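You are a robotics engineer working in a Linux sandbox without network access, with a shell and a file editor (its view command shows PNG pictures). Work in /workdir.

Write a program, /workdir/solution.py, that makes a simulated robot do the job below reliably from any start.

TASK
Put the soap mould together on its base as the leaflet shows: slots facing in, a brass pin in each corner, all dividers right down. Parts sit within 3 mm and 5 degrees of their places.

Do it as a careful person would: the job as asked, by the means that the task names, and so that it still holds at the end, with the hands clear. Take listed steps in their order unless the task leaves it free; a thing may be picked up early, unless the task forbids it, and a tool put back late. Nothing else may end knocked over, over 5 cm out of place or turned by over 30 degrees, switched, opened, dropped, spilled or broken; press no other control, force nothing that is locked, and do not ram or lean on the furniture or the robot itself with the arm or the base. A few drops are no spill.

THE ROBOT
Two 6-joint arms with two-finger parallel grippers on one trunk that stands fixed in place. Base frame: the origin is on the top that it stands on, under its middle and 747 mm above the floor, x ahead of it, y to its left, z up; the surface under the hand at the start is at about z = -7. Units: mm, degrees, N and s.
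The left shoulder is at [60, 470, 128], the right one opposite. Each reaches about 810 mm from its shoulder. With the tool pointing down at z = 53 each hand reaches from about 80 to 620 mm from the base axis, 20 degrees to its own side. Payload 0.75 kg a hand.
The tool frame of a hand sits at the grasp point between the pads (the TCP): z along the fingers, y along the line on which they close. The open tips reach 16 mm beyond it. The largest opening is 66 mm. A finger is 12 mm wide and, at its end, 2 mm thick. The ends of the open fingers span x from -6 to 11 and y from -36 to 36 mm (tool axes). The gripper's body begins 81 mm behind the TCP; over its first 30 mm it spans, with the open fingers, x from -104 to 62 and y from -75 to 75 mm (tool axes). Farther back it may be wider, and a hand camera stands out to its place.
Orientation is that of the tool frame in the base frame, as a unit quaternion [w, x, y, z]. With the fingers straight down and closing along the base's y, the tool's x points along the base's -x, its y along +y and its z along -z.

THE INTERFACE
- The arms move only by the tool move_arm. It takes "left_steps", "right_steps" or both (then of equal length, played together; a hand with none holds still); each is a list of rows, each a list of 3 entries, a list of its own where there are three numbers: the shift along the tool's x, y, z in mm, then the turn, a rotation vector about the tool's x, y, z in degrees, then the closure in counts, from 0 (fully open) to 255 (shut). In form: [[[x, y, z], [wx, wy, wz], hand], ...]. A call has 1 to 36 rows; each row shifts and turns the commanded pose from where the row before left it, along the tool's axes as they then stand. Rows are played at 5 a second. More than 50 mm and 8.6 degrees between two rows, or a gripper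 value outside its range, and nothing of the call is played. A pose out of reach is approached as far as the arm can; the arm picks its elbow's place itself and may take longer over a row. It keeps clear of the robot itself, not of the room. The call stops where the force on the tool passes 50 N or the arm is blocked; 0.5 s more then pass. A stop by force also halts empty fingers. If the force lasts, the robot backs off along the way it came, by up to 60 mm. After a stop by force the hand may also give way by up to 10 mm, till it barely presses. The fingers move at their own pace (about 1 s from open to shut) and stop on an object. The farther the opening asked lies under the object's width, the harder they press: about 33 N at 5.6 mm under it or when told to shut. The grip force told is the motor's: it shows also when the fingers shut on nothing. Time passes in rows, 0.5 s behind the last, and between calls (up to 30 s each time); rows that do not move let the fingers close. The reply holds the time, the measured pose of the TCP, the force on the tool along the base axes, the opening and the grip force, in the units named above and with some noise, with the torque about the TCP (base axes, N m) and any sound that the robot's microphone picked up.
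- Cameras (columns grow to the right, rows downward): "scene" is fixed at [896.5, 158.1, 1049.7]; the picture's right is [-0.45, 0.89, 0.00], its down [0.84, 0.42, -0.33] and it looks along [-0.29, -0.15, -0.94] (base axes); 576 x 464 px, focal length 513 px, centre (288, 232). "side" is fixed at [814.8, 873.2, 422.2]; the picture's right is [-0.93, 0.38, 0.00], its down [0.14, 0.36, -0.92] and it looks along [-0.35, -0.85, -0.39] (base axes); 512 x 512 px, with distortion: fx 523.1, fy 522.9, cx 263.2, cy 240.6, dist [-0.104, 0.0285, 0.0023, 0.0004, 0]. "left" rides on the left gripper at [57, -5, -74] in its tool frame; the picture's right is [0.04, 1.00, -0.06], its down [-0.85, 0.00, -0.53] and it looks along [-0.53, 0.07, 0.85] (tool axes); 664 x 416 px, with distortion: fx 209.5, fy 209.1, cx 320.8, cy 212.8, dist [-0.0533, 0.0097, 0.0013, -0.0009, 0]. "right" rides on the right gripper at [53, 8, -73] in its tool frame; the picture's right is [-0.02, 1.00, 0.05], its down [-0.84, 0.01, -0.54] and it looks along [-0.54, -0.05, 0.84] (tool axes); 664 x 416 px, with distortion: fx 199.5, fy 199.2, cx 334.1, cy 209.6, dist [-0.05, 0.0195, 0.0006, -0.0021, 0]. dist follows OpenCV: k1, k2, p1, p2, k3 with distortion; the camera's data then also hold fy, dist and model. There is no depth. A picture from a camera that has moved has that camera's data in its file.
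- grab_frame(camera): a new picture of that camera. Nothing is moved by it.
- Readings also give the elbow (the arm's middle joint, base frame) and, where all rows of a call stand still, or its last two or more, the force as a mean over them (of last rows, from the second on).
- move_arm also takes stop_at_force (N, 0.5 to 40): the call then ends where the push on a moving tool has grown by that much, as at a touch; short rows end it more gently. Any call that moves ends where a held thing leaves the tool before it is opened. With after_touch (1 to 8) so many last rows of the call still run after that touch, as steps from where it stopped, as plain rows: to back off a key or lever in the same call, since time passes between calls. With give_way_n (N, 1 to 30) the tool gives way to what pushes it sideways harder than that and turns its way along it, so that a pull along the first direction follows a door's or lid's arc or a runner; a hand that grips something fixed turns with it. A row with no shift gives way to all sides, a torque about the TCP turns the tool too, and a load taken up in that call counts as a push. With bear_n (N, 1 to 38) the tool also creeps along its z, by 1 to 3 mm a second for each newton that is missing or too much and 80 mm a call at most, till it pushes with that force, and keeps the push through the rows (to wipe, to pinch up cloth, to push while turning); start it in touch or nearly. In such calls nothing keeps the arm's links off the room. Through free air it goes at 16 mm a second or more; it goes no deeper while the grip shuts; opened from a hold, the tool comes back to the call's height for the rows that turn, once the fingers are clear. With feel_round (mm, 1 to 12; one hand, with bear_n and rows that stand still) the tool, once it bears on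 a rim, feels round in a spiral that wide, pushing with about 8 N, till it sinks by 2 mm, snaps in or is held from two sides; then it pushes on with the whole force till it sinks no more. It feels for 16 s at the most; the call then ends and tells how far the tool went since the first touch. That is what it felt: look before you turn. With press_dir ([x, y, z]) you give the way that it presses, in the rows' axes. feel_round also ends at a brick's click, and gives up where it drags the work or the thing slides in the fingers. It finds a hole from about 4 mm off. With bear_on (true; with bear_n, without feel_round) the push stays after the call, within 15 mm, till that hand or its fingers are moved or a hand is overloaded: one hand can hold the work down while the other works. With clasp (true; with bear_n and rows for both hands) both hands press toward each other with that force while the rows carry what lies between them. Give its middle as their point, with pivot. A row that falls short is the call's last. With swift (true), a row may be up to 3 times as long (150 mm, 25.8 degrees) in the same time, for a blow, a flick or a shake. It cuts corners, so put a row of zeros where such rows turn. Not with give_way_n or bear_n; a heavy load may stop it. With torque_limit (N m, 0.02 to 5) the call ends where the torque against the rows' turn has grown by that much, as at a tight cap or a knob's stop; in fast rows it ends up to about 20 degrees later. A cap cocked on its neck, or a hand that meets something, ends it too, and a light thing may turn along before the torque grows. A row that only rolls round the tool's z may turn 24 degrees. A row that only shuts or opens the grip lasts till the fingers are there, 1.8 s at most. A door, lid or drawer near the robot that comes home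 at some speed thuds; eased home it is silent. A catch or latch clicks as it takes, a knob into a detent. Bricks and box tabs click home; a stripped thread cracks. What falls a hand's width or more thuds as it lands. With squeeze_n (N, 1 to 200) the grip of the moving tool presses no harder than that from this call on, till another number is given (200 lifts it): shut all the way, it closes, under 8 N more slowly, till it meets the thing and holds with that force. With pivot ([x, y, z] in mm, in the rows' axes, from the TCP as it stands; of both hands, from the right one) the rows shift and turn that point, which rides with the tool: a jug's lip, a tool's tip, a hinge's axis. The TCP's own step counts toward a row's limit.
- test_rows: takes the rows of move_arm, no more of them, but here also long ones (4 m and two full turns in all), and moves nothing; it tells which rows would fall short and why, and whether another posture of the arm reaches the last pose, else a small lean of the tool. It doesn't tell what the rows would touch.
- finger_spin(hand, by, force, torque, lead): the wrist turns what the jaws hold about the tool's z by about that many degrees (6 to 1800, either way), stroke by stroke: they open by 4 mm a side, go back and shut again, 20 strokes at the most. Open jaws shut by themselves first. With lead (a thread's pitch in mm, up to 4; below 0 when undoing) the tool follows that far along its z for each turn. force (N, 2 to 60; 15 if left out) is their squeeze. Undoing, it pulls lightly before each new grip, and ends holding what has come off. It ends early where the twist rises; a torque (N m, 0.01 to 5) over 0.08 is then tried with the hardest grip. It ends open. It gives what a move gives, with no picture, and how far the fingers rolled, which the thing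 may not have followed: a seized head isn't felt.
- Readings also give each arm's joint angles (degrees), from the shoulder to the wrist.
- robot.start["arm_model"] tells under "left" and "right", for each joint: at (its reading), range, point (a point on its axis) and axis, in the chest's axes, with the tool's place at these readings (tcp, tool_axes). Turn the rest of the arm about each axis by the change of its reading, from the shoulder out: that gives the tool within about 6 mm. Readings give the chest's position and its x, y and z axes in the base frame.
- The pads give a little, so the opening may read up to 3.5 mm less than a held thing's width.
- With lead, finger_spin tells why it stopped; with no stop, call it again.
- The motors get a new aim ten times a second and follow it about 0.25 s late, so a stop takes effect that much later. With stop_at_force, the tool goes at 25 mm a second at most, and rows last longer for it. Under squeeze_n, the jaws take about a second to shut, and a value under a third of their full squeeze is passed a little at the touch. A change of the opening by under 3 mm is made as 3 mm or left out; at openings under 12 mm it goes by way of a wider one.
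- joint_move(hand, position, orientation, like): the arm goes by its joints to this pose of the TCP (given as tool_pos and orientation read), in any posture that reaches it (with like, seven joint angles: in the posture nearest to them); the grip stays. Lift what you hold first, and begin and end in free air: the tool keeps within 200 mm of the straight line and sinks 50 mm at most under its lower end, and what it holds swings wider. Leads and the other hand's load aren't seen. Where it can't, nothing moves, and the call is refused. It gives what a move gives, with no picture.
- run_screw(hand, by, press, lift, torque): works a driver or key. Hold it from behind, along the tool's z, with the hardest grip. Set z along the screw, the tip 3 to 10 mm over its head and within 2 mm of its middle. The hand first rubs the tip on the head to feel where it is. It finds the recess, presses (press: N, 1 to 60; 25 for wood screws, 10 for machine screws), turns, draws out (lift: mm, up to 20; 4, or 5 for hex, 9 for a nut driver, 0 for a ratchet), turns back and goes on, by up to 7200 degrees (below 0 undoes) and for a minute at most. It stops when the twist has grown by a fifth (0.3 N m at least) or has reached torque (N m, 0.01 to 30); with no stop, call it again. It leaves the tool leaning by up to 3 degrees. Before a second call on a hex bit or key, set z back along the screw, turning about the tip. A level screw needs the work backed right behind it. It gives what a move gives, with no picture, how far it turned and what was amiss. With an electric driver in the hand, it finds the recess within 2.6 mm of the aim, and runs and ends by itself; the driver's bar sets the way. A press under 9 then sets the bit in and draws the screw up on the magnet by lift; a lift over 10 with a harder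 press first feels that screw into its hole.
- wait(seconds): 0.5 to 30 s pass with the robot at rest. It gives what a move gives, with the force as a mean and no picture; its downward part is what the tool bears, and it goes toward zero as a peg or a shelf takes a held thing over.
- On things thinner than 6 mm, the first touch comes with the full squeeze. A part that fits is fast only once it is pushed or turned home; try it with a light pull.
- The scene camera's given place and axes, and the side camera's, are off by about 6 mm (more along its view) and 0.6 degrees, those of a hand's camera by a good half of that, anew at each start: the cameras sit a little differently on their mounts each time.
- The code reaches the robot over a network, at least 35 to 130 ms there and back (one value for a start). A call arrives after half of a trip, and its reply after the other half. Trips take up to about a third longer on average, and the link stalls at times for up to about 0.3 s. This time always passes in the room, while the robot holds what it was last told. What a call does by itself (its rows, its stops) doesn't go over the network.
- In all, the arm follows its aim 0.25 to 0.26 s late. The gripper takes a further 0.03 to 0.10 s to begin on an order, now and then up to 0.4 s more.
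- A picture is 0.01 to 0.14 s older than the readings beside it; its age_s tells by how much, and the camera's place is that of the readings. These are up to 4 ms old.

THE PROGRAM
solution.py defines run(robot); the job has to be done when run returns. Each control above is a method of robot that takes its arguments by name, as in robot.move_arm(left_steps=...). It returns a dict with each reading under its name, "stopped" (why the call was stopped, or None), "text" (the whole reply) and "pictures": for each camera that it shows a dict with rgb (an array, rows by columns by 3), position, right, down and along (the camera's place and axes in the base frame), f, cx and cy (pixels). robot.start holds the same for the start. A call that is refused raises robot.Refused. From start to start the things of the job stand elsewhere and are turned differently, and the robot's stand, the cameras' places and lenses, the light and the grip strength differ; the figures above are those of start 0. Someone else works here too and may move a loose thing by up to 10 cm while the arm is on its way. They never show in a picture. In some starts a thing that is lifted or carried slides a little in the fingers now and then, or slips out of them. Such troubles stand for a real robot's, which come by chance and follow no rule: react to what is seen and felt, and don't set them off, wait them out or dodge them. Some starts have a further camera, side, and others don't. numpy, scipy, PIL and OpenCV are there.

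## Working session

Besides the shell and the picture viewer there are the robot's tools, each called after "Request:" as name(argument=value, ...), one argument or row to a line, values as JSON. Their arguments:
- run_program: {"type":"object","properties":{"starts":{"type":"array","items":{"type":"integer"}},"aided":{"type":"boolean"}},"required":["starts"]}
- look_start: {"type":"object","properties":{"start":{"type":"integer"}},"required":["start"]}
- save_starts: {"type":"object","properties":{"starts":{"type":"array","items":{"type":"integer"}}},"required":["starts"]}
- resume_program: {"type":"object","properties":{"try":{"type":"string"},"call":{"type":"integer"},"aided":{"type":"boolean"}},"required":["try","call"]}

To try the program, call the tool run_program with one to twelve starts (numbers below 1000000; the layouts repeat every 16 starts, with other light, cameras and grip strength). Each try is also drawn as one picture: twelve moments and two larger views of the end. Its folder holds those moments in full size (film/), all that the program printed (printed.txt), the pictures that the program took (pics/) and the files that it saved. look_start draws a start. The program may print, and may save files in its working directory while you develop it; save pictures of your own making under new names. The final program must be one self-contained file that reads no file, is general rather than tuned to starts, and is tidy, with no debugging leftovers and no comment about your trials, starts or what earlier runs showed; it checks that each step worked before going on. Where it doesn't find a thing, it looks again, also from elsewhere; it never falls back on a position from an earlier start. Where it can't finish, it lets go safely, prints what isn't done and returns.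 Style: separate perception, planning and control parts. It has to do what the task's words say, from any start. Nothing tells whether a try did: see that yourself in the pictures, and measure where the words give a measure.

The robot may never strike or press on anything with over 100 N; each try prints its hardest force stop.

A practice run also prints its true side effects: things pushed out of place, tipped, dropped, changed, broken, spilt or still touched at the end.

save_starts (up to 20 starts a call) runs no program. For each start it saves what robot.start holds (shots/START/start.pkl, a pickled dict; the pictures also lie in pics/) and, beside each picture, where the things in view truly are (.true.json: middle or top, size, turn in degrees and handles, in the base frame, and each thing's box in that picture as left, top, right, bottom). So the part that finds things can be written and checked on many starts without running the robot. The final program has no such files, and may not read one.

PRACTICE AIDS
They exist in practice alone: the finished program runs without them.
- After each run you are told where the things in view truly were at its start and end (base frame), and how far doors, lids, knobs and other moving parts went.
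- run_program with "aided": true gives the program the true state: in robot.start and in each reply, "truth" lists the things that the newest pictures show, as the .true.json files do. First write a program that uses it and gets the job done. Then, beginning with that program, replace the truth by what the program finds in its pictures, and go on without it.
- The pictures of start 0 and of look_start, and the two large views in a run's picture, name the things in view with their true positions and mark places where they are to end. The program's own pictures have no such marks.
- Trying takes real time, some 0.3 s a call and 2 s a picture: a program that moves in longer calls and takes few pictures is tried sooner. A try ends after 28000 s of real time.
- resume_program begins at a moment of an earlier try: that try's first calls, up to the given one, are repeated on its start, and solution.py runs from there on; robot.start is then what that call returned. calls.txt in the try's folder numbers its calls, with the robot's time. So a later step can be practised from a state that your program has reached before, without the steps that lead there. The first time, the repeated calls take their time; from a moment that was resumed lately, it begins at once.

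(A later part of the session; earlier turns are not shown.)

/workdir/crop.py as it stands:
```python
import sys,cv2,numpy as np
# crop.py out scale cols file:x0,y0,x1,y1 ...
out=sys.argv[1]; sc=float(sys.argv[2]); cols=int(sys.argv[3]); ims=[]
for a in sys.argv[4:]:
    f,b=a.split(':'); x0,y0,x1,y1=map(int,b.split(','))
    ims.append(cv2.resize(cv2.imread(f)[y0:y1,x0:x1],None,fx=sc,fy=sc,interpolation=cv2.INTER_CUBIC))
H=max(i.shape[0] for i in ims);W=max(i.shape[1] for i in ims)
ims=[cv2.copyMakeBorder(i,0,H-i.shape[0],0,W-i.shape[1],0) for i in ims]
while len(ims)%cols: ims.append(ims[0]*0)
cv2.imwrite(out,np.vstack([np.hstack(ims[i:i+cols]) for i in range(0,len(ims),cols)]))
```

```bash
cd /workdir && cut -c1-200 runs/019_start20/log.txt | head -150
```

```text
 540     0 DELIVER right
 540     0  INSERT right seat(long divider 0,0)
 542  1039   POST_WATCHER right seat(long divider 0,0)
 543  1045     dist [186, 226] q [44.6 37.9 53.3 15.4 75.7 126.7]
 545  1045   o001 ev 0.59 0.58 d [-0.7 -0.1 -2.1 -0.1 -0.3 -0.0] r 3 1 rel [-1.8 -2.0 67.1 0.8 0.3 0.3]
 545  1045   ENTER [0.0 0.0] 1
 546  1048    . aim [-0.7 0.0 49.5] err [-0.3 -0.3 -8.4 -0.7 -0.3 -0.4]
 547  1049    . aim [-0.7 0.0 49.5] err [1.3 -0.7 -8.5 -0.7 -0.5 -0.2]
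 548  1050    . aim [-0.7 0.0 49.5] err [1.6 -0.5 -7.0 -0.4 -0.6 0.1]
 549  1052    . aim [-0.7 0.0 49.5] err [-0.0 -0.0 -4.1 -0.4 -0.2 -0.2]
 551  1052    o002 ev 0.65 0.57 d [-0.3 0.1 -0.4 -0.5 0.3 -0.1] r 3 1 rel [-0.1 1.1 45.7 0.3 1.4 -0.2]
 552  1054    . aim [-0.7 0.0 49.5] err [-0.5 0.3 0.0 0.1 0.2 -0.3]
 553  1055    . aim [-0.7 0.0 49.5] err [-0.6 -0.5 0.2 -0.1 0.1 0.2]
 554  1056    . aim [-0.7 0.0 49.5] err [0.9 1.0 0.4 0.1 -0.2 -0.0]
 555  1058    . aim [-0.7 0.0 49.5] err [0.5 0.6 -0.2 -0.0 -0.1 -0.1]
 557  1058    o003 ev 0.64 0.55 d [0.1 -0.0 -0.2 0.1 0.1 -0.0] r 3 1 rel [-0.7 0.4 49.8 -0.0 1.6 0.0]
 558  1060    . aim [-0.7 0.2 42.5] err [-1.2 -0.3 1.7 -0.0 0.3 0.3]
 559  1061    . aim [1.0 0.3 42.5] err [-1.5 0.7 0.0 0.1 0.1 0.0]
 560  1062    . aim [1.3 -0.2 42.5] err [-0.5 0.2 -1.1 -0.1 0.0 -0.1]
 561  1064    . aim [0.7 -0.0 38.5] err [1.1 0.5 0.0 0.0 0.0 -0.2]
 562  1065    . aim [-0.7 -0.2 34.1] err [0.6 1.7 3.4 0.2 0.1 -0.2]
 563  1067    . aim [-0.6 -0.8 29.5] err [0.9 1.7 1.5 0.1 0.1 0.1]
 565  1067    o004 ev 0.64 0.54 d [-1.2 0.0 0.7 -0.2 0.1 0.0] r 3 3 rel [1.2 0.9 30.1 0.3 0.1 -0.1]
 565  1067   SINK
 566  1069    . aim [-0.6 -1.1 24.6] err [1.9 2.2 1.8 0.3 -0.0 -0.3]
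 567  1070    . aim [-1.2 -1.3 19.1] err [2.8 2.7 1.8 0.3 -0.1 -0.4]
 568  1072    . aim [-1.7 -1.7 13.6] err [3.9 2.9 1.1 0.2 -0.2 -0.5]
 569  1073    . aim [-2.3 -1.9 8.0] err [4.7 3.4 4.2 0.3 -0.2 -0.4]
 570  1075    . aim [-2.7 -2.2 2.5] err [5.0 4.3 6.7 0.5 -0.1 -0.5]
 571  1076    . aim [-0.0 -3.0 17.2] err [2.6 2.0 -5.5 -0.2 -0.2 -0.3]
 572  1078    . aim [-0.0 -0.0 11.7] err [2.3 -0.4 0.2 -0.4 -0.2 0.1]
 574  1078    o005 ev 0.61 0.56 d [-1.4 0.1 -1.0 -0.0 0.2 0.1] r 2 4 rel [2.6 -0.6 11.1 -0.4 -0.4 0.1]
 575  1080    . aim [-1.1 0.2 6.4] err [3.7 -0.2 2.2 -0.4 -0.3 -0.1]
 576  1081    . aim [-1.9 0.2 1.7] err [4.5 0.4 5.0 -0.4 -0.1 -0.2]
 577  1083    . aim [-2.4 -0.2 -3.0] err [5.1 1.5 8.6 -0.1 0.0 -0.1]
 578  1087    press -4.00 moved [-0.5 -0.2 -0.8]
 580  1087    o006 ev 0.53 0.54 d [-0.5 -0.1 -0.3 0.4 -0.3 0.0] r 2 4 rel [2.8 0.9 4.7 0.0 -0.2 -0.3]
 581  1091    press -9.00 moved [-0.0 -0.1 -1.3]
 583  1091    o007 ev 0.54 0.54 d [-0.1 -1.2 -0.2 -3.3 -0.4 0.3] r 2 4 rel [2.9 -1.7 3.4 -3.3 -0.7 -0.2]
 584  1096    press -16.00 moved [-0.1 0.1 -1.5]
 586  1096    o008 ev 0.57 0.52 d [0.1 -0.3 0.2 -1.0 -0.4 -0.0] r 2 4 rel [2.8 -2.5 2.0 -4.4 -1.2 -0.4]
 590  1100   o009 ev 0.57 0.56 d [-1.4 -0.4 0.3 -0.6 -0.2 -0.0] r 3 4 rel [1.6 -3.1 2.3 -5.0 -1.4 -0.4]
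 591  1106 FETCH cross divider
 591  1106  PICK cost 0.6
 591  1106   PICK left cross divider@[532.2 251.6 35.6] g(pad[-39.4 0.0 32.2] z[0.0 0.0 -1.0] x[-1.0 0.0 -0.0] w4.2)
 594  1119    o010 ev 0.75 0.66 d [-0.0 0.1 -0.1 -0.3 0.2 0.0] r 4
 597  1122    o011 ev 0.91 0.62 d [0.1 -0.1 -0.0 0.0 -0.1 0.1] r 4
 600  1126    TAKE cross divider@[532.2 251.6 35.5] g(pad[-39.4 0.0 32.2] z[0.0 0.0 -1.0] x[-1.0 0.0 -0.0] w4.2)
 601  1128      width 3.10 inhand [0.5 0.0 0.2 0.0 -0.1 0.0]
 603  1130    o012 ev 0.69 0.72 d [0.3 -0.0 -0.0 0.2 -0.5 0.1] r 4
 603  1130 DELIVER left
 603  1130  INSERT left seat(cross divider -68,0)
 604  1137   POST_WATCHER left seat(cross divider -68,0)
 605  1142     dist [196, 225] q [-51.9 41.0 46.9 -0.8 92.6 -57.0]
 607  1142   o013 ev 0.43 0.66 d [-0.3 0.0 -2.5 0.5 3.5 0.2] r 3 1 rel [-4.9 -2.8 52.6 -0.8 3.8 -0.4]
 607  1142   ENTER [0.0 0.0] 1
 608  1144    . aim [-1.0 -0.3 49.0] err [0.3 -0.1 -0.2 -0.1 -0.1 0.1]
 610  1144    o014 ev 0.37 0.72 d [0.2 0.0 0.5 0.2 -0.9 0.3] r 3 1 rel [-1.1 -0.6 48.9 -0.3 2.1 0.2]
 611  1148    . aim [-1.2 -0.4 42.0] err [-0.9 -0.5 3.4 -0.3 -0.2 -0.1]
 612  1149    . aim [0.9 -0.1 42.0] err [-2.2 -1.7 1.9 -0.4 0.1 -0.4]
 613  1150    . aim [1.7 0.6 42.0] err [-2.4 -2.1 2.0 -0.3 -0.0 -0.3]
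 614  1152    . aim [1.9 0.9 38.0] err [-2.0 -3.1 4.4 -0.6 0.0 -0.4]
 615  1154    . aim [0.9 1.5 37.9] err [0.5 -2.1 3.2 -0.6 -0.4 -0.1]
 616  1155    . aim [-0.5 1.0 33.5] err [1.2 -1.8 3.0 -0.4 -0.5 -0.1]
 617  1156    . aim [-1.1 0.8 29.0] err [1.5 -1.6 1.7 -0.3 -0.4 -0.2]
 619  1156    o015 ev 0.43 0.70 d [-0.2 0.1 1.5 0.1 -0.6 0.5] r 2 1 rel [0.9 -1.1 30.6 -0.4 -0.5 -0.2]
 619  1156   SINK
 620  1158    . aim [-0.9 1.1 25.0] err [1.3 -2.2 0.1 -0.4 -0.5 -0.1]
 621  1159    . aim [-0.8 1.4 19.4] err [1.0 -3.0 2.7 -0.6 -0.5 -0.2]
 622  1161    . aim [-0.7 1.9 13.8] err [0.9 -4.6 2.4 -0.9 -0.6 -0.3]
 623  1162    . aim [-0.6 2.4 8.2] err [0.5 -5.2 4.5 -1.0 -0.6 -0.3]
 624  1164    . aim [-0.4 2.8 2.6] err [0.4 -5.7 6.1 -1.1 -0.7 -0.3]
 625  1165    . aim [-0.0 3.0 16.8] err [-2.0 -4.0 0.3 -0.7 0.1 -0.6]
 626  1167    . aim [-0.0 -0.0 17.0] err [-0.2 -1.2 1.1 -0.4 -0.1 -0.4]
 628  1167    o016 ev 0.60 0.67 d [-0.2 -1.4 1.5 -0.6 0.3 -1.2] r 2 1 rel [-0.2 -0.6 18.8 -0.1 0.2 0.8]
 629  1169    . aim [0.1 0.6 13.4] err [-0.2 -1.1 0.8 -0.3 -0.1 0.2]
 630  1170    . aim [0.1 0.7 7.9] err [-0.1 -1.3 1.7 -0.3 -0.1 0.2]
 631  1172    . aim [0.0 0.8 2.5] err [-0.1 -1.4 2.0 -0.3 -0.1 0.1]
 632  1173    . aim [0.0 0.9 -3.0] err [0.1 -2.1 5.0 -0.4 -0.1 0.1]
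 633  1177    press -4.00 moved [-0.2 0.4 -0.1]
 635  1177    o017 ev 0.59 0.70 d [0.2 -0.2 0.4 -0.2 -0.2 0.1] r 2 1 rel [0.3 -0.7 2.1 -0.8 -0.1 0.3]
 636  1181    press -9.00 moved [-1.5 -0.4 -0.1]
 638  1181    o018 ev 0.63 0.66 d [0.2 0.1 0.3 0.3 -0.2 -0.1] r 1 1 rel [-0.9 -0.6 2.0 -0.6 -0.2 0.2]
 639  1186    press -16.00 moved [-0.1 0.4 -0.2]
 641  1186    o019 ev 0.65 0.66 d [0.3 -0.2 0.4 -0.2 0.1 0.1] r 1 1 rel [-0.7 -0.4 2.1 -0.8 0.1 0.4]
 645  1190   o020 ev 0.73 0.68 d [-0.5 0.4 -0.4 -0.4 0.4 0.5] r 1 1 rel [-1.5 -0.3 1.7 -1.2 0.5 0.8]
 646  1196 FETCH cross divider
 646  1196  PICK cost 0.7
 646  1196   PICK left cross divider@[370.2 271.0 34.5] g(pad[-39.4 0.0 32.2] z[0.3 0.0 -0.9] x[-0.9 0.0 -0.3] w4.2)
 648  1204    o021 ev 0.78 0.65 d [0.6 -1.3 0.2 -0.5 0.6 0.1] r 3
 650  1205    o022 ev 0.77 0.61 d [-0.2 0.0 0.0 -0.1 0.0 0.0] r 4
 652  1208    TAKE cross divider@[370.6 269.7 34.7] g(pad[-39.4 0.0 32.2] z[0.3 0.0 -0.9] x[-0.9 0.0 -0.3] w4.2)
 653  1210      width 3.10 inhand [-0.2 0.0 -0.7 0.0 0.1 0.0]
 655  1212    o023 ev 0.79 0.85 d [-0.4 0.0 -0.3 0.3 -0.6 0.4] r 3
 655  1212 DELIVER left
 655  1212  INSERT left seat(cross divider -23,0)
 656  1219   POST_WATCHER left seat(cross divider -23,0)
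 657  1224     dist [191, 194] q [-61.1 44.2 43.6 17.8 85.1 -67.4]
 659  1224   o024 ev 0.43 0.67 d [0.6 0.1 -0.2 -0.1 1.6 -0.3] r 2 1 rel [-3.8 -2.0 54.9 0.0 1.3 0.4]
 659  1224   ENTER [0.0 0.0] 1
 660  1227    . aim [-0.9 -0.1 49.0] err [-1.4 -0.1 -2.9 0.1 0.1 -0.4]
 661  1228    . aim [-0.9 -0.1 49.0] err [0.5 1.1 0.3 0.2 -0.2 0.2]
 662  1229    . aim [-0.9 -0.1 49.0] err [0.5 -2.0 1.3 -0.4 -0.1 -0.2]
 663  1230    . aim [-0.9 -0.1 49.0] err [0.4 0.2 -0.6 0.0 0.1 0.2]
 665  1230    o025 ev 0.37 0.65 d [0.2 0.0 -0.6 -0.3 0.2 -0.0] r 2 1 rel [-0.4 1.0 48.7 0.4 3.0 0.7]
 666  1234    . aim [-0.7 -0.1 49.0] err [-0.1 -0.2 -0.3 0.2 0.1 -0.0]
 668  1234    o026 ev 0.39 0.66 d [-0.6 -0.0 0.6 0.3 0.0 -0.0] r 2 1 rel [-0.9 -1.2 48.6 -0.2 2.6 0.1]
 669  1237    . aim [-1.1 -0.2 49.0] err [0.0 -0.6 0.2 -0.2 -0.2 0.2]
 670  1238    . aim [-1.1 -0.2 49.0] err [-1.1 0.8 0.1 0.1 0.1 0.2]
 671  1239    . aim [-1.1 -0.2 49.0] err [0.9 -1.4 1.3 -0.2 -0.3 -0.2]
 672  1241    . aim [-1.1 -0.2 49.0] err [-0.9 1.4 -4.4 0.4 0.3 0.0]
 674  1241    o027 ev 0.33 0.64 d [0.6 -0.1 -0.4 0.1 0.2 -0.1] r 2 1 rel [-2.0 1.2 44.5 0.3 3.1 0.4]
 675  1244    . aim [-0.8 -0.2 49.0] err [0.0 0.8 -1.3 0.3 -0.0 -0.2]
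 676  1245    . aim [-0.8 -0.2 49.0] err [-0.8 0.1 1.2 -0.1 0.0 0.1]
 677  1246    . aim [-0.8 -0.2 49.0] err [1.9 -2.6 6.3 -0.8 -0.4 -0.3]
 678  1248    . aim [-0.8 -0.2 49.0] err [-0.9 0.1 0.2 -0.1 -0.0 0.1]
 680  1248    o028 ev 0.39 0.66 d [-0.4 0.2 0.3 -0.3 0.0 0.0] r 2 1 rel [-1.9 0.1 49.4 0.2 2.5 0.3]
 681  1251    . aim [-0.9 -0.2 42.0] err [-1.1 0.4 -0.6 0.2 0.2 -0.1]
 682  1253    . aim [1.3 -0.4 42.0] err [-0.6 0.8 0.9 0.1 0.0 -0.3]
 683  1255    . aim [1.1 -0.6 38.0] err [-0.1 0.3 -0.1 -0.0 0.1 0.2]
 684  1256    . aim [0.0 -0.4 33.5] err [0.2 -0.1 -0.8 0.1 0.0 0.1]
 685  1257    . aim [-0.2 -0.2 29.0] err [0.1 0.1 -0.3 0.1 0.0 0.1]
 687  1257    o029 ev 0.45 0.67 d [0.4 -0.2 -0.5 0.5 0.1 0.2] r 2 1 rel [-0.4 -0.4 28.4 -0.3 0.1 0.6]
 687  1257   SINK
 688  1259    . aim [-0.0 -0.0 23.2] err [-0.0 -0.2 2.8 -0.0 -0.0 0.2]
 689  1261    . aim [0.0 0.1 18.0] err [-0.8 0.1 -1.6 -0.1 0.2 0.1]
 690  1262    . aim [0.4 -0.0 12.7] err [-0.6 0.0 0.5 -0.3 0.2 0.0]
 691  1263    . aim [0.4 -0.0 7.5] err [-0.9 -0.5 1.8 -0.1 0.1 -0.1]
 692  1264    . aim [0.6 0.3 2.2] err [0.0 -0.5 1.7 -0.1 0.2 -0.1]
 693  1266    . aim [0.1 0.3 -3.0] err [0.3 -0.8 4.5 -0.1 -0.1 -0.1]
 694  1270    press -4.00 moved [0.3 0.4 -0.1]
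 696  1270    o030 ev 0.66 0.63 d [-0.6 -1.0 0.7 -0.7 -0.4 1.0] r 2 1 rel [-0.8 -1.2 1.8 -0.7 -0.5 0.8]
 697  1274    press -9.00 moved [-0.8 -0.1 -0.1]
 699  1274    o031 ev 0.63 0.63 d [0.0 -0.2 1.2 -0.2 0.2 0.0] r 2 1 rel [-2.1 -1.6 2.9 -0.8 -0.1 0.7]
 700  1279    press -16.00 moved [0.1 -0.2 -0.1]
 702  1279    o032 ev 0.42 0.62 d [-0.4 -0.1 0.7 0.1 -0.3 -0.1] r 2 1 rel [-2.3 -1.9 3.7 -0.6 -0.5 0.5]
 706  1284   o033 ev 0.71 0.66 d [0.9 0.8 -0.8 -0.9 1.4 0.4] r 3 1 rel [-2.1 -1.6 2.9 -1.5 0.9 0.9]
 707  1290 FETCH cross divider
 707  1290  PICK cost 3.1
 707  1290   PICK left cross divider@[479.0 258.2 35.4] g(pad[0.0 0.0 49.8] z[-0.8 0.0 -0.6] x[0.6 -0.0 -0.8] w4.2)
 709  1298    o034 ev 0.68 0.71 d [0.0 0.6 -0.0 -0.4 0.4 -0.3] r 4
 714  1303    o035 ev 0.88 0.74 d [-0.0 0.2 -0.0 0.0 -0.1 0.1] r 3
 716  1306    TAKE cross divider@[479.0 259.0 35.3] g(pad[0.0 0.0 49.8] z[-0.8 0.0 -0.6] x[0.6 -0.0 -0.8] w4.2)
 717  1308      width 3.10 inhand [0.6 0.0 0.9 -0.0 0.2 0.0]
 719  1311    o036 ev 0.45 0.53 d [-0.3 -0.0 -0.2 0.5 0.1 -0.0] r 4
 719  1311 DELIVER left
 719  1311  HAND_OVER left right [390.0 0.0 130.7]/100/0 g(pad[-39.4 0.0 32.2] z[0.3 0.0 -0.9] x[0.9 -0.0 0.3] w4.2)
 723  1320   o037 ev 0.21 0.33 d [-0.2 0.1 -0.2 0.2 1.1 0.1] r 0 0
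 723  1320   TROUBLE the cross divider is not seen in the hand
 725  1325 TAKE_STOCK [390.0 -0.6 161.2]
```

View /workdir/runs/019_start20/film.png

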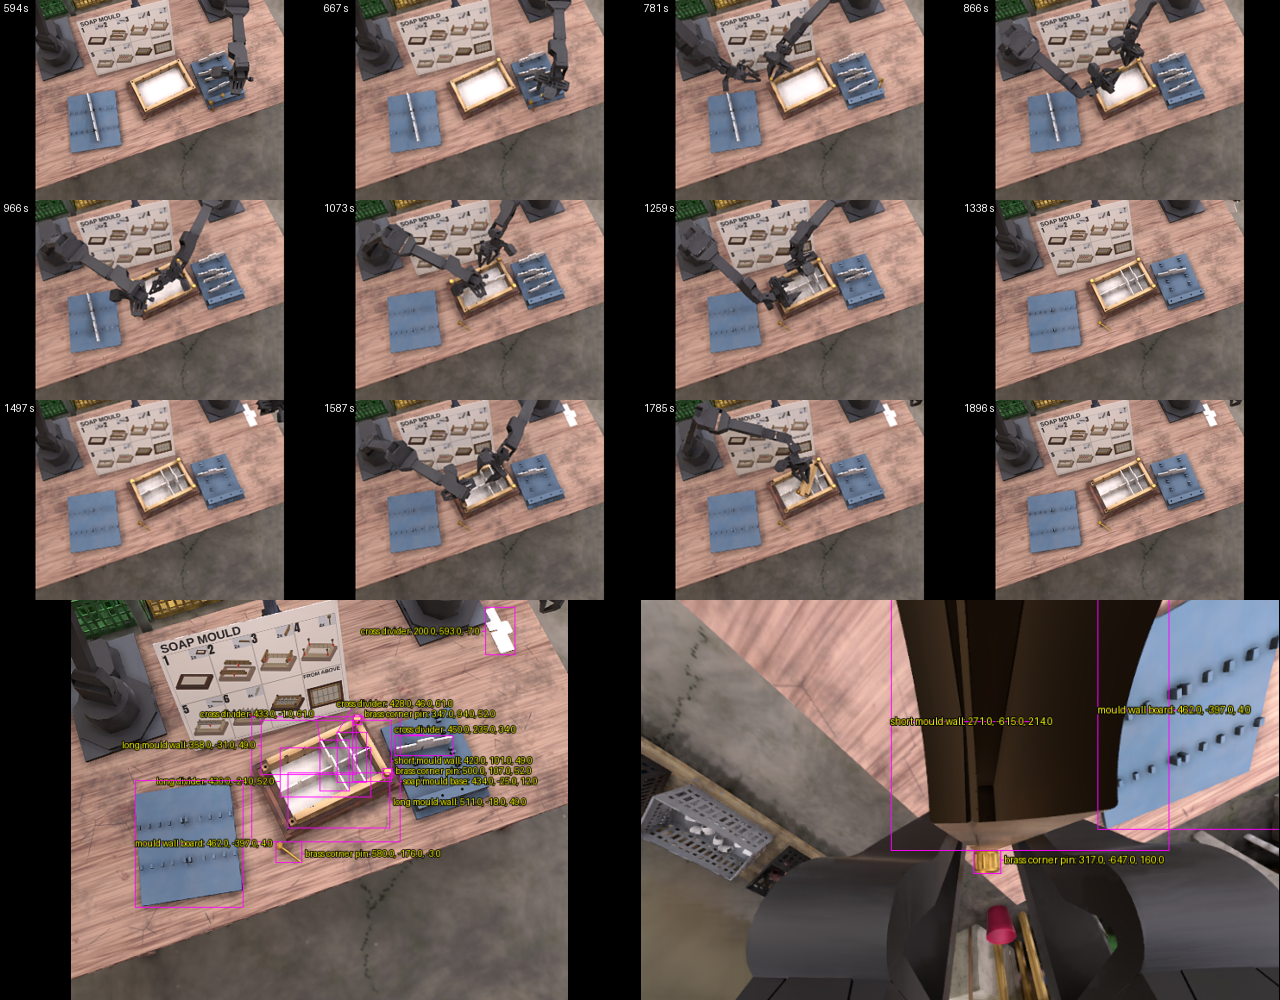

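```bash
cd /workdir && cut -c1-180 runs/019_start20/log.txt | sed -n '150,400p' | grep -v ' \. aim'; ls runs/019_start20/film; tail -45 runs/018_start20/log.txt | cut -c1-150 | head -0; grep -n "^ 5[0-3][0-9]" runs/018_start20/log.txt | cut -c1-150 | tail -22
```

```text
 725  1325 TAKE_STOCK [390.0 -0.6 161.2]
 736  1366  FIND_MISSING 
 736  1366  o038 missing ['short wall']
 743  1400  FIND_MISSING 
 743  1400  o039 missing ['short wall']
 752  1440  FIND_MISSING 
 752  1440  o040 missing ['short wall']
 759  1477  FIND_MISSING 
 759  1477  o041 missing []
 759  1477   known: ll(178,-87,130;0) bb(435,-23,13;0) wb(465,-393,-2;0) pb(489,258,13;0) lw(359,-31,50;1) lw(512,-15,50;2) sw(423,103,50;2) ld(435,-23,53;1) cd(256,610,179;51) cd(
 759  1477 PUT_DOWN left [150.0 250.0 -8.9]/0/0
 760  1497  !! stopped in row 10 (left hand): the held thing left the tool; the commanded pose is now the measured one
 760  1497  TROUBLE the left arm stopped: stopped in row 10 (left hand): the held thing left the tool; the commanded pose is now the measured one
 763  1502 TAKE_STOCK [284.1 541.0 149.9]
 773  1526  FIND_MISSING 
 773  1526  o042 missing []
 773  1526   known: ll(178,-87,130;0) bb(435,-23,13;0) wb(465,-393,-2;0) pb(489,258,13;0) lw(359,-31,50;1) lw(512,-15,50;2) sw(423,103,50;2) ld(435,-23,53;1) cd(448,239,34;1) cd(43
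 773  1526 FETCH short wall
 773  1526  PICK cost 0.0
 773  1526   PICK right short wall@[436.8 -148.8 50.5] g(pad[-13.5 0.0 32.2] z[0.2 0.0 -1.0] x[1.0 -0.0 0.2] w16.6)
 776  1540    o043 ev 0.60 0.56 d [2.9 -0.5 -0.1 0.2 0.2 0.1] r 2
 781  1545    o044 ev 0.66 0.54 d [0.1 0.1 -0.1 0.0 -0.1 -0.1] r 1
 785  1551    TAKE short wall@[439.8 -149.1 50.4] g(pad[-13.5 0.0 32.2] z[0.2 0.0 -1.0] x[1.0 -0.0 0.2] w16.6)
 786  1553      width 15.60 inhand [0.6 0.0 -0.5 0.0 -0.1 -0.0]
 788  1555    o045 ev 0.28 0.38 d [1.8 -0.3 -0.3 0.2 -2.0 0.7] r 1
 788  1555 DELIVER right
 788  1555  INSERT right seat(short wall 121,0)
 789  1558   POST_WATCHER right seat(short wall 121,0)
 790  1564     dist [166, 257] q [43.9 20.8 84.8 -8.7 63.9 -139.1]
 792  1564   o046 ev 0.35 0.66 d [4.9 0.5 2.5 -0.0 3.2 -0.5] r 1 2 rel [13.8 -0.3 48.1 1.0 -4.8 1.0]
 792  1564   ENTER [0.0 0.0] 1
 798  1572    o047 ev 0.44 0.50 d [-2.3 -0.0 -1.8 0.1 33.9 0.3] r 0 1 rel [7.6 -1.4 46.3 -0.0 -31.0 -0.2]
 804  1582    o048 ev 0.51 0.63 d [2.0 -0.1 -1.8 -0.3 8.8 -0.5] r 2 2 rel [4.8 -5.5 31.3 -0.4 -6.3 -0.1]
 804  1582    TROUBLE the right arm cannot go straight there
 806  1587 TAKE_STOCK [450.7 -152.8 80.8]
 817  1627  FIND_MISSING 
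 817  1627  o049 missing ['pin']
 825  1657  FIND_MISSING 
 825  1657  o050 missing ['pin']
 834  1692  FIND_MISSING 
 834  1692  o051 missing ['pin']
 843  1737  FIND_MISSING 
 843  1737  o052 missing ['pin']
 851  1770  FIND_MISSING 
 851  1770  o053 missing ['pin']
 851  1770   known: ll(178,-87,130;0) bb(436,-23,13;0) wb(465,-393,-2;0) pb(489,258,13;0) lw(357,-31,49;1) lw(512,-15,50;0) sw(421,103,49;1) ld(437,-23,52;3) cd(432,1,62;4) cd(428,
 851  1770 DELIVER right
 851  1770  HAND_OVER right left [460.9 12.9 144.2]/140/45 g(pad[43.6 0.0 23.9] z[-0.5 0.9 -0.0] x[0.9 0.5 -0.0] w47.7)
 855  1790   o054 ev 0.43 0.65 d [-0.8 -0.1 0.9 0.3 2.9 0.1] r 1 1
 858  1793   o055 ev 0.63 0.71 d [0.1 -0.2 -0.2 0.1 -0.1 0.2] r 1 1
 861  1797   TAKE short wall@[448.7 -0.9 160.1] g(pad[43.6 0.0 23.9] z[-0.5 0.9 -0.0] x[0.9 0.5 -0.0] w47.7)
 862  1799     width 47.30 inhand [-2.1 0.0 -1.2 -0.0 -0.5 -0.0]
 866  1808   o056 ev 0.40 0.55 d [-0.7 0.1 -0.4 0.2 -1.8 -0.0] r 1
 866  1808 DELIVER left
 866  1808  HAND_OVER left right [400.9 12.9 144.2]/140/45 g(pad[-13.5 0.0 32.2] z[0.2 0.0 -1.0] x[1.0 -0.0 0.2] w16.6)
 870  1816   o057 ev 0.46 0.59 d [0.4 -0.0 0.7 -0.5 1.8 0.3] r 1 1
 874  1819   o058 ev 0.35 0.51 d [0.0 0.0 0.0 -0.1 0.1 0.0] r 1 1
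 875  1822   TAKE short wall@[389.7 -2.1 154.6] g(pad[-13.5 0.0 32.2] z[0.2 0.0 -1.0] x[1.0 -0.0 0.2] w16.6)
 876  1824     width 15.60 inhand [0.1 0.0 0.1 0.0 -0.1 -0.0]
 880  1832   o059 ev 0.25 0.39 d [-0.2 0.1 -0.0 -0.3 -0.4 0.0] r 1
 880  1832 DELIVER right
 880  1832  INSERT right seat(short wall 121,0)
 882  1842   POST_WATCHER right seat(short wall 121,0)
 883  1848     dist [165, 256] q [43.3 21.8 83.0 -7.5 65.4 -140.0]
 885  1848   o060 ev 0.36 0.57 d [0.4 0.1 -0.6 0.1 0.5 -0.3] r 2 2 rel [7.9 -1.1 47.0 0.9 -2.8 1.0]
 885  1848   ENTER [0.0 0.0] 1
 891  1856    o061 ev 0.42 0.60 d [-0.8 -0.2 -1.6 0.9 18.1 0.5] r 2 2 rel [6.9 -0.6 47.6 1.3 -16.8 -0.3]
 897  1865    o062 ev 0.50 0.53 d [1.2 -0.1 -0.8 -0.7 8.7 -0.2] r 1 2 rel [3.8 -4.3 26.5 -1.6 -5.3 -0.7]
 903  1872    o063 ev 0.43 0.54 d [0.1 -0.4 -0.0 1.7 13.2 -0.3] r 1 3 rel [3.3 -1.4 32.5 1.5 -9.9 -0.1]
 909  1878    o064 ev 0.28 0.50 d [1.3 0.2 -2.6 0.3 11.9 0.2] r 1 2 rel [3.2 -2.7 30.9 0.3 -9.0 0.4]
 909  1878    TROUBLE the right arm cannot go straight there
 912  1896 END cpu 165 lw[0.2 0.0 0.1] lw[1.1 0.0 0.4] sw- sw[3.3 0.3 1.1] pp[4.7 0.4 2.7] pp[1.8 1.2 1.3] pp- pp- ld[2.9 0.6 3.4] cd[1.5 3.0 2.1] cd[2.7 2.8 4.0] cd- cd-
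00_594s.png
01_667s.png
02_781s.png
03_866s.png
04_966s.png
05_1073s.png
06_1259s.png
07_1338s.png
08_1497s.png
09_1587s.png
10_1785s.png
11_1896s.png
157: 511   972    . aim [-0.6 -0.3 49.0] err [0.3 1.3 1.2 0.3 0.1 -0.2]
158: 512   974    . aim [-0.6 -0.3 44.1] err [-0.1 0.4 -0.2 0.2 0.2 0.2]
159: 514   974    o044 ev 0.88 0.70 d [0.2 -0.0 -0.3 -0.1 -0.5 -0.0] r 1 0 rel [0.1 -0.5 43.8 0.1 -0.4 0.0]
160: 514   974   SINK
161: 515   976    . aim [-0.0 -0.0 37.9] err [0.4 -0.8 -2.9 -0.3 -0.0 -0.1]
162: 516   977    . aim [-0.0 -0.0 32.1] err [0.4 -0.4 -0.6 -0.1 -0.0 0.1]
163: 517   978    . aim [-0.0 -0.0 26.2] err [0.8 0.3 1.0 0.1 -0.1 -0.0]
164: 518   980    . aim [-0.0 -0.0 20.4] err [-0.5 0.3 1.4 0.2 0.3 -0.0]
165: 519   981    . aim [-0.0 -0.0 14.5] err [-0.2 0.5 1.4 0.3 0.4 -0.2]
166: 520   982    . aim [-0.0 -0.0 8.7] err [-0.1 0.4 1.4 0.3 0.3 -0.1]
167: 521   983    . aim [-0.0 -0.0 2.8] err [0.2 0.9 1.6 0.4 0.2 0.0]
168: 522   985    . aim [-0.0 -0.0 -3.0] err [-0.3 1.9 3.0 0.5 0.3 0.2]
169: 523   988    press -4.00 moved [0.8 -0.2 -0.9]
170: 525   988    o045 ev 0.76 0.67 d [-0.2 0.3 0.9 -0.0 0.0 -0.0] r 1 0 rel [-0.5 1.7 -0.2 0.1 0.2 0.0]
171: 529   992   o046 ev 0.92 0.72 d [-0.6 -0.5 -0.3 -0.0 0.0 -0.0] r 1 0 rel [0.2 0.9 -0.5 0.0 -0.0 0.0]
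172: 530   999 FETCH long divider
173: 530   999  PICK cost 0.1
174: 530   999   PICK right long divider@[456.6 -386.2 25.8] g(pad[0.0 0.0 30.1] z[0.3 0.0 -0.9] x[0.9 -0.0 0.3] w4.2)
175: 533  1010    o047 ev 0.82 0.75 d [0.1 0.8 0.1 -0.3 0.2 -0.2] r 3
176: 535  1012    o048 ev 0.83 0.72 d [0.2 0.1 0.0 -0.1 -0.1 -0.0] r 3
177: 537  1015    TAKE long divider@[456.9 -385.3 25.9] g(pad[0.0 0.0 30.1] z[0.3 0.0 -0.9] x[0.9 -0.0 0.3] w4.2)
178: 538  1016      width 3.30 inhand [-0.0 0.0 0.1 0.0 0.1 0.0]
```

```bash
cd /workdir && python crop.py v/a.png 3 3 runs/019_start20/film/03_866s.png:150,170,400,330 runs/019_start20/film/04_966s.png:150,170,400,330 runs/019_start20/film/05_1073s.png:150,170,400,330 $(ls runs/018_start20/film/*.png | sed -n '8p;10p;12p' | sed 's/$/:150,170,400,330/'); ls runs/018_start20/film/; sed -n '505,545p' runs/019_start20/calls.txt | cut -c1-150 | head -12
```

```text
00_594s.png
01_627s.png
02_703s.png
03_742s.png
04_781s.png
05_866s.png
06_913s.png
07_1019s.png
08_1075s.png
09_1105s.png
10_1163s.png
11_1183s.png
505 966.4 s grab_frame
506 966.5 s grab_frame
507 968.7 s move_arm
508 968.8 s grab_frame
509 969.0 s grab_frame
510 970.7 s move_arm
511 972.1 s move_arm
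512 973.5 s move_arm
513 973.6 s grab_frame
514 973.7 s grab_frame
515 975.4 s move_arm
516 976.6 s move_arm
```

View /workdir/v/a.png

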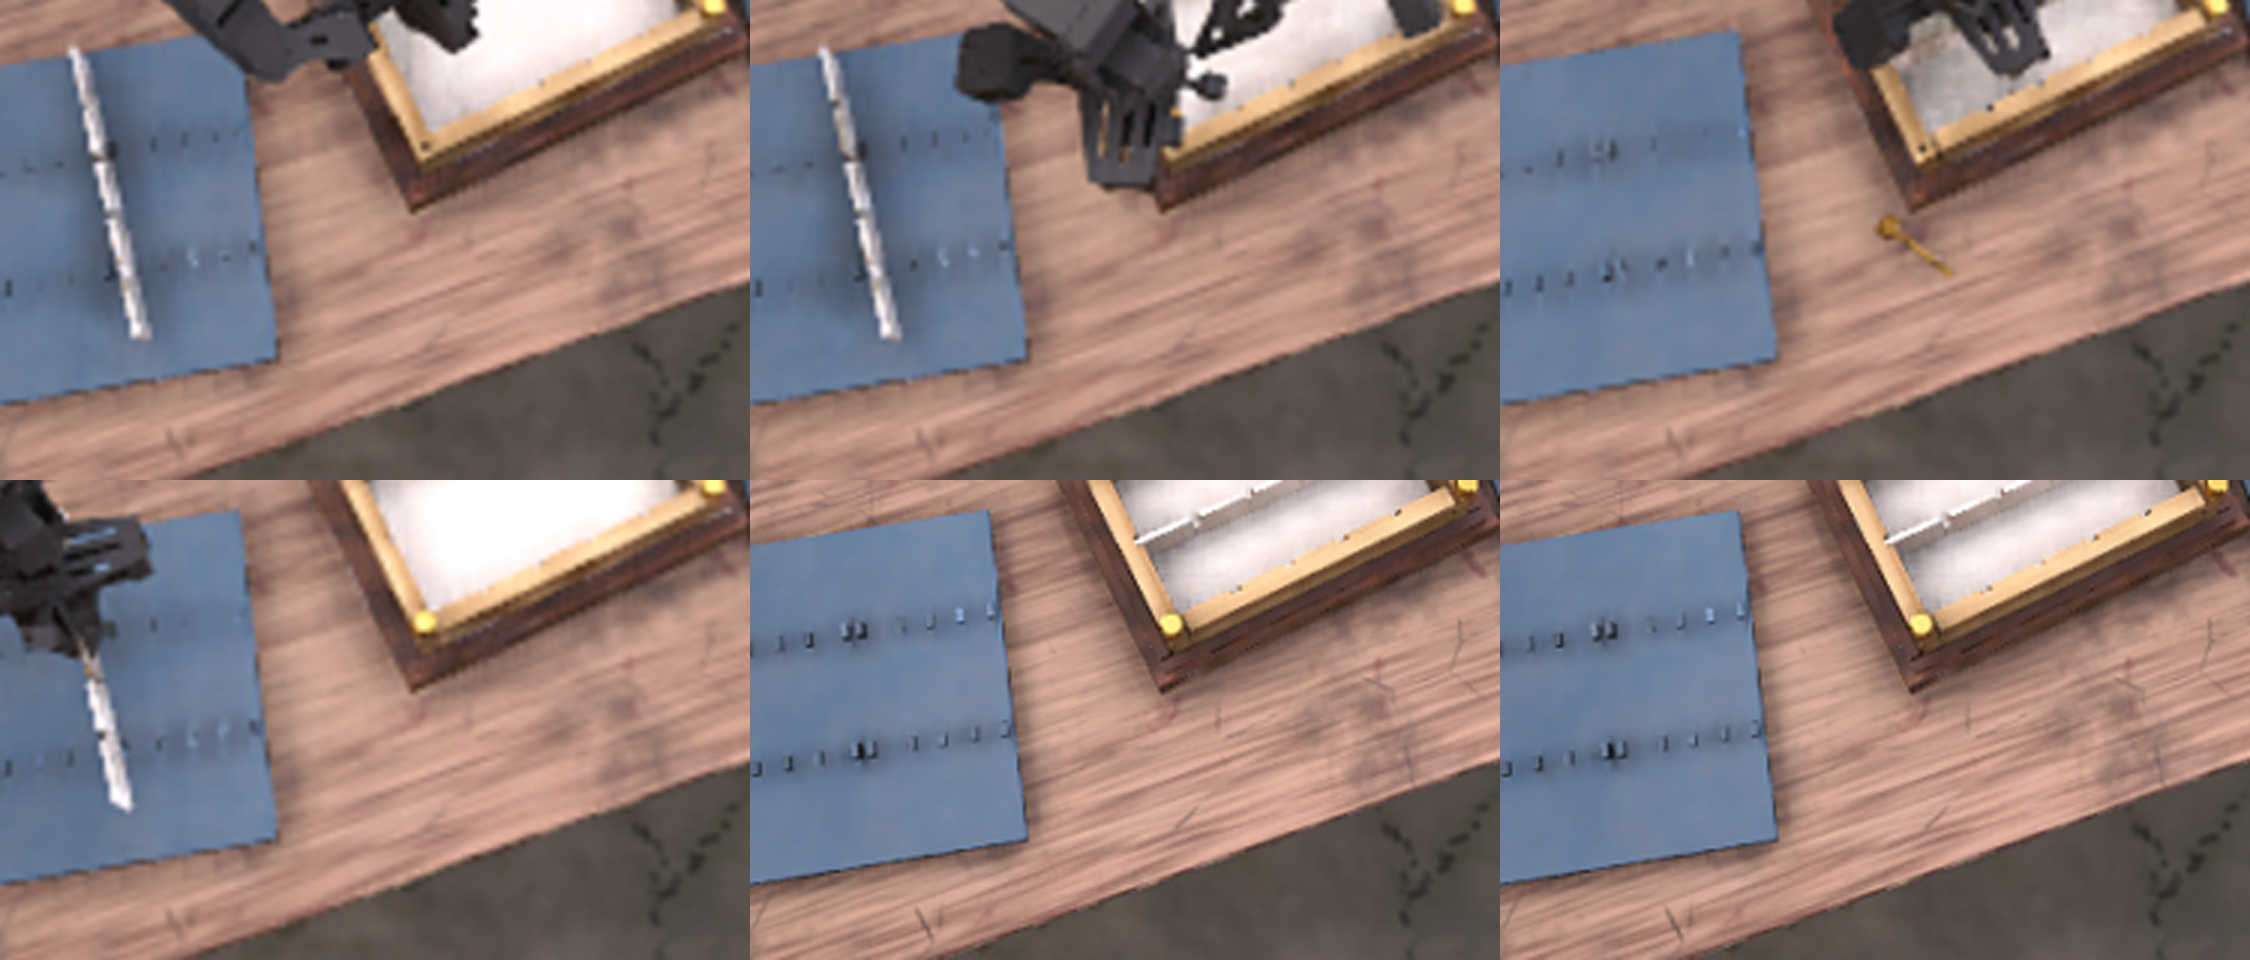

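```bash
cd /workdir && sed -n 1,211p src/b_models.py
```

```text
# ======================================================================================================
# Models: the mould's parts at their nominal size, the hand and the arm
# ======================================================================================================

BASE, WALL_BOARD, PIN_BOARD, LEAFLET = 'base', 'wall board', 'pin board', 'leaflet'
LONG_WALL, SHORT_WALL, PIN = 'long wall', 'short wall', 'pin'
LONG_DIVIDER, CROSS_DIVIDER = 'long divider', 'cross divider'
WALLS, DIVIDERS = (LONG_WALL, SHORT_WALL), (LONG_DIVIDER, CROSS_DIVIDER)

# A part's frame lies under its middle, x along it and z up; a wall's slots face +y.
# The frames of the base and the boards lie on the face that the walls stand on.
THICKNESS = {BASE: 32.7, WALL_BOARD: 12.0, PIN_BOARD: 12.0, LEAFLET: 0.0}
SLOTS = 45.2 * np.array([-1.5, -0.5, 0.5, 1.5])
WALL_TOP, LUG_TOP, LINER_TOP = 46.0, 22.5, 5.0
PIN_NECK, PIN_TOP, HEAD_RADIUS = 57.3, 71.0, 9.1
HEAD_MIDDLE = (PIN_NECK + PIN_TOP) / 2
LEAFLET_SLOPE = 63.0
PIN_STOCK = np.array([(95, y, 0.5) for y in (-75, -25, 25, 75)])

# Half the length, half the thickness and the height of each flat part's top face.
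SLABS = {LONG_WALL: (112.7, 8, WALL_TOP), SHORT_WALL: (82, 8, WALL_TOP),
         LONG_DIVIDER: (116.2, 2, 40.7), CROSS_DIVIDER: (69.4, 2, 40.5)}

# The places of the parts on the base, as x, y, z and heading, in the leaflet's order.
SEATS = {
    LONG_WALL: [(0, -74, 0.5, 0), (0, 74, 0.5, 180)],
    SHORT_WALL: [(121, 0, 0.8, 90), (-121, 0, 0.8, -90)],
    PIN: [(x, y, WALL_TOP + 1.7 - PIN_NECK, 0) for x in (-121, 121) for y in (-74, 74)],
    LONG_DIVIDER: [(0, 0, LINER_TOP + 0.5, 0)],
    CROSS_DIVIDER: [(x, 0, LINER_TOP + 1, 90) for x in SLOTS],
}

# How far over its place a part first meets what guides it, and the kind of part that this guide is.
ENTRY = {LONG_WALL: 7.3, SHORT_WALL: LUG_TOP, PIN: 55.0, LONG_DIVIDER: 41.0, CROSS_DIVIDER: 40.5}
GUIDE = {LONG_WALL: None, SHORT_WALL: LONG_WALL, PIN: SHORT_WALL, LONG_DIVIDER: SHORT_WALL, CROSS_DIVIDER: LONG_WALL}


def hole(x, y, z):
    return cone(x, y, (z - 1, z + 0.05), (3.7, 3.7), HOLE, 12)


def comb(half, slots, y, z, mouth, material):
    """The teeth that remain between upright slots with flared mouths."""
    teeth = []
    for a, b in itertools.pairwise([None, *slots, None]):
        left = [(-half, z[1]), (-half, z[0])] if a is None else [
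            (a + 4.5, z[1]), (a + 2.6, z[1] - mouth), (a + 2.6, z[0])]
        right = [(half, z[0]), (half, z[1])] if b is None else [
            (b - 2.6, z[0]), (b - 2.6, z[1] - mouth), (b - 4.5, z[1])]
        teeth.append(prism(left + right, 'y', *y, material))
    return teeth


def wall_solids(body, end, slots, lug):
    solids = [box((-body, body), (-8, 4), (0, WALL_TOP), WOOD)] + comb(body, slots, (4, 8), (0, WALL_TOP), 6, WOOD)
    for k in (1, -1):
        solids += [box((k * body, k * end), (-8, 8), lug, WOOD), hole(k * (end - 8), 0, lug[1])]
    return solids


def base_solids():
    solids = [box((-150, 150), (-100, 100), (2 - THICKNESS[BASE], 0), RED),
              box((-112.5, 112.5), (-65.5, 65.5), (-1, LINER_TOP), WHITE)]
    for k in (1, -1):
        for axis, foot, half in (('x', 83, 141), ('y', 130, 86)):
            rim = [(k * foot, 0), (k * (foot + 11), 0), (k * (foot + 11), 7.3), (k * (foot + 3), 7.3)]
            solids.append(prism(rim, axis, -half, half, RED))
    return solids + [hole(x, y, 0) for x, y, _, _ in SEATS[PIN]]


def leaflet_solids():
    """An A3 sheet that leans back from its foot edge, which runs along x."""
    depth, height = 297 * np.cos(np.radians(LEAFLET_SLOPE)), 297 * np.sin(np.radians(LEAFLET_SLOPE))
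    return [prism([(a * depth, a * height), (a * depth + 3, a * height), (b * depth + 3, b * height),
                   (b * depth, b * height)], 'x', -210, 210, PAPER)
            for a, b in itertools.pairwise(np.linspace(0, 1, 15))]


class PinShape(Shape):
    """A pin. Seen from above, only its cap shows, as its sides then mirror what is behind them."""

    def __init__(self, scale):
        rings = [(0, 1.2), (4, 2.8), (PIN_NECK, 2.8), (PIN_NECK, HEAD_RADIUS), (69.4, HEAD_RADIUS), (PIN_TOP, 7.5)]
        solids = [cone(0, 0, (a, b), (r, s), BRASS) for (a, r), (b, s) in itertools.pairwise(rings) if b > a]
        super().__init__(solids, scale)
        self.cap = Shape(solids[-1:], scale)

    def seen_from(self, eye):
        return self.cap if angle_between(eye - self.cap.centre, UP) < 39 else self


def make_shapes(scale):
    tab = [(-20, 40.5), (20, 40.5), (20, 54.5), (16, 58.5), (-16, 58.5), (-20, 54.5)]
    solids = {
        BASE: base_solids(),
        WALL_BOARD: [box((-135, 135), (-115, 115), (-10.5, 0), BLUE)],
        PIN_BOARD: [box((-125, 125), (-95, 95), (-10.5, 0), BLUE), box((82, 108), (-90, 90), (0, 28.5), BLUE)]
        + [hole(x, y, 28.5) for x, y, _ in PIN_STOCK]
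        + [box((x + 3 * k, x + 8 * k), (y - 6, y + 6), (0, 14), BLUE)
           for x, y, k in itertools.product((-100, -55, -10, 35), (-47, 47), (1, -1))],
        LONG_WALL: wall_solids(112.7, 129, SLOTS, (0, LUG_TOP)),
        SHORT_WALL: wall_solids(65.6, 82, [0], (LUG_TOP + 1, WALL_TOP)),
        LONG_DIVIDER: [box((-116.2, 116.2), (-2, 2), (0, 19.5), WHITE)]
        + comb(116.2, SLOTS, (-2, 2), (19.5, 40.7), 4.3, WHITE),
        CROSS_DIVIDER: [box((k * 2.9, k * 69.4), (-2, 2), (0, 20), WHITE) for k in (1, -1)]
        + [box((-69.4, 69.4), (-2, 2), (20, 40.5), WHITE), prism(tab, 'y', -2, 2, WHITE)],
    }
    return {LEAFLET: Shape(leaflet_solids()), PIN: PinShape(scale)} | {kind: Shape(s, scale) for kind, s in solids.items()}


FULL_OPENING = 66.0
FINGERTIP = 14.5
PAD = np.array([3.4, 0.0, 8.5])
POINTING_DOWN = turn('y', 180)

# Balls (x, y, z, radius) that together cover a hand.
HAND_BALLS = np.array([(3.4, 0, 9, 7), (2, 0, -3, 11), (1, 0, -20, 17), (0, 0, -42, 30), (0, 0, -68, 36),
                       (0, 52, -93, 28), (0, -52, -93, 28), (0, 0, -105, 42), (54, 0, -84, 25), (-55, 0, -115, 34),
                       (-92, 0, -112, 28), (0, 0, -145, 44), (0, 0, -195, 44)])


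def finger_solids(width, sections):
    """Both fingers, from cross-sections: z, the span in x and the span in y beyond the pad."""
    def ring(side, z, x, y):
        return [(x[i], side * (width / 2 + y[j]), z) for i, j in ((0, 0), (1, 0), (1, 1), (0, 1))]
    return [Solid(ring(side, *a), ring(side, *b), BLACK) for side in (1, -1) for a, b in itertools.pairwise(sections)]


@cache
def fingertip_shape(width):
    """The straight-edged ends of the fingers."""
    return Shape(finger_solids(width, [(FINGERTIP, (-1.5, 8.3), (-0.5, 0.7)), (-40, (-19.6, 19.6), (4, 23.5))]))


def whole_fingers(width):
    return finger_solids(width, [(FINGERTIP, (-1.5, 8.3), (0, 1.5)), (-22, (-14, 16), (2, 16.5)),
                                 (-36, (-25, 26), (2, 23)), (-50, (-25, 26), (2, 27)), (-81, (-18, 18), (0, 32))])


def palm_solids():
    """The rail, the camera, the bracket across from it and the wrist."""
    rail = [(-20, -75), (20, -75), (33, -40), (33, 40), (20, 75), (-20, 75), (-33, 40), (-33, -40)]
    return [prism(rail, 'z', -106, -81, BLACK),
            prism([(30, -81), (44, -66), (66, -66), (74, -86), (60, -102), (30, -106)], 'y', -20, 20, BLACK),
            prism([(-30, -88), (-104, -93), (-116, -118), (-70, -148), (-30, -140)], 'y', -23, 23, BLACK),
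            cone(0, 0, (-225, -100), (42, 42), BLACK, 8)]


@cache
def hand_shape(width):
    return Shape(whole_fingers(width) + palm_solids())


def skin(solids, spacing):
    """Points spread over the faces of convex solids."""
    points = []
    for solid in solids:
        lower, upper = np.split(solid.corners, 2)
        hubs = [np.broadcast_to(ring.mean(0), ring.shape) for ring in (lower, upper)]
        for a, b in itertools.pairwise([hubs[0], lower, upper, hubs[1]]):
            for ring in np.linspace(a, b, int(2 * length(b - a).max() / spacing) + 2):
                points += [np.linspace(p, q, int(2 * length(q - p) / spacing) + 2)
                           for p, q in zip(ring, np.roll(ring, 1, 0))]
    points = np.vstack([solid.corners for solid in solids] + points)
    return points[np.unique(np.floor(points / spacing), axis=0, return_index=True)[1]]


class Linkage:
    """The kinematics of one arm."""

    UPPER_ARM, FOREARM, HAND, CRANK = 305.9, 300.0, 199.7, 11.3

    def __init__(self, shoulder):
        self.shoulder = np.asarray(shoulder, float)

    def frames(self, joints):
        """The frames behind the six joints; the last is the tool's."""
        q = np.moveaxis(joints, -1, 0)
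        links = [move(self.shoulder) @ turn('z', q[0]), turn('y', q[1] + self.CRANK),
                 shift(z=self.UPPER_ARM) @ turn('y', q[2] - self.CRANK), shift(z=self.FOREARM) @ turn('z', q[3]),
                 turn('y', q[4]), turn('z', q[5]) @ shift(z=self.HAND)]
        return list(itertools.accumulate(links, np.matmul))

    def tool(self, joints):
        return self.frames(joints)[-1]

    def jacobian(self, joints):
        """The tool's shift and turn for one degree of each joint."""
        frames = np.array(self.frames(joints))
        axes = frames[np.arange(6), :3, [2, 1, 1, 2, 1, 2]]
        return np.hstack([np.radians(np.cross(axes, frames[-1, :3, 3] - frames[:, :3, 3])), axes]).T

    def wrist(self, tool):
        """Where the wrist is, seen from the shoulder."""
        return tool[..., :3, 3] - self.HAND * tool[..., :3, 2] - self.shoulder

    def joints(self, tool):
        """The joint angles for a tool pose; out of reach, the arm comes out straight."""
        x, y, z = np.moveaxis(self.wrist(tool), -1, 0)
        a, b = self.UPPER_ARM, self.FOREARM
        swing = np.arctan2(y, x)
        bend = np.arccos(np.clip((x * x + y * y + z * z - a * a - b * b) / (2 * a * b), -1, 1))
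        lean = np.arctan2(np.hypot(x, y), z) - np.arctan2(b * np.sin(bend), a + b * np.cos(bend))
        cs, ss, cp, sp = (f(angle)[..., None] for angle in (swing, lean + bend) for f in (np.cos, np.sin))
        outward = cs * tool[..., 0, :3] + ss * tool[..., 1, :3]
        across = cs * tool[..., 1, :3] - ss * tool[..., 0, :3]
        under, along = cp * outward - sp * tool[..., 2, :3], sp * outward + cp * tool[..., 2, :3]
        angles = [swing, lean, bend, np.arctan2(across[..., 2], under[..., 2]),
                  np.arccos(np.clip(along[..., 2], -1, 1)), np.arctan2(along[..., 1], -along[..., 0])]
        return np.degrees(np.stack(angles, -1)) + [0, -self.CRANK, self.CRANK, 0, 0, 0]
```

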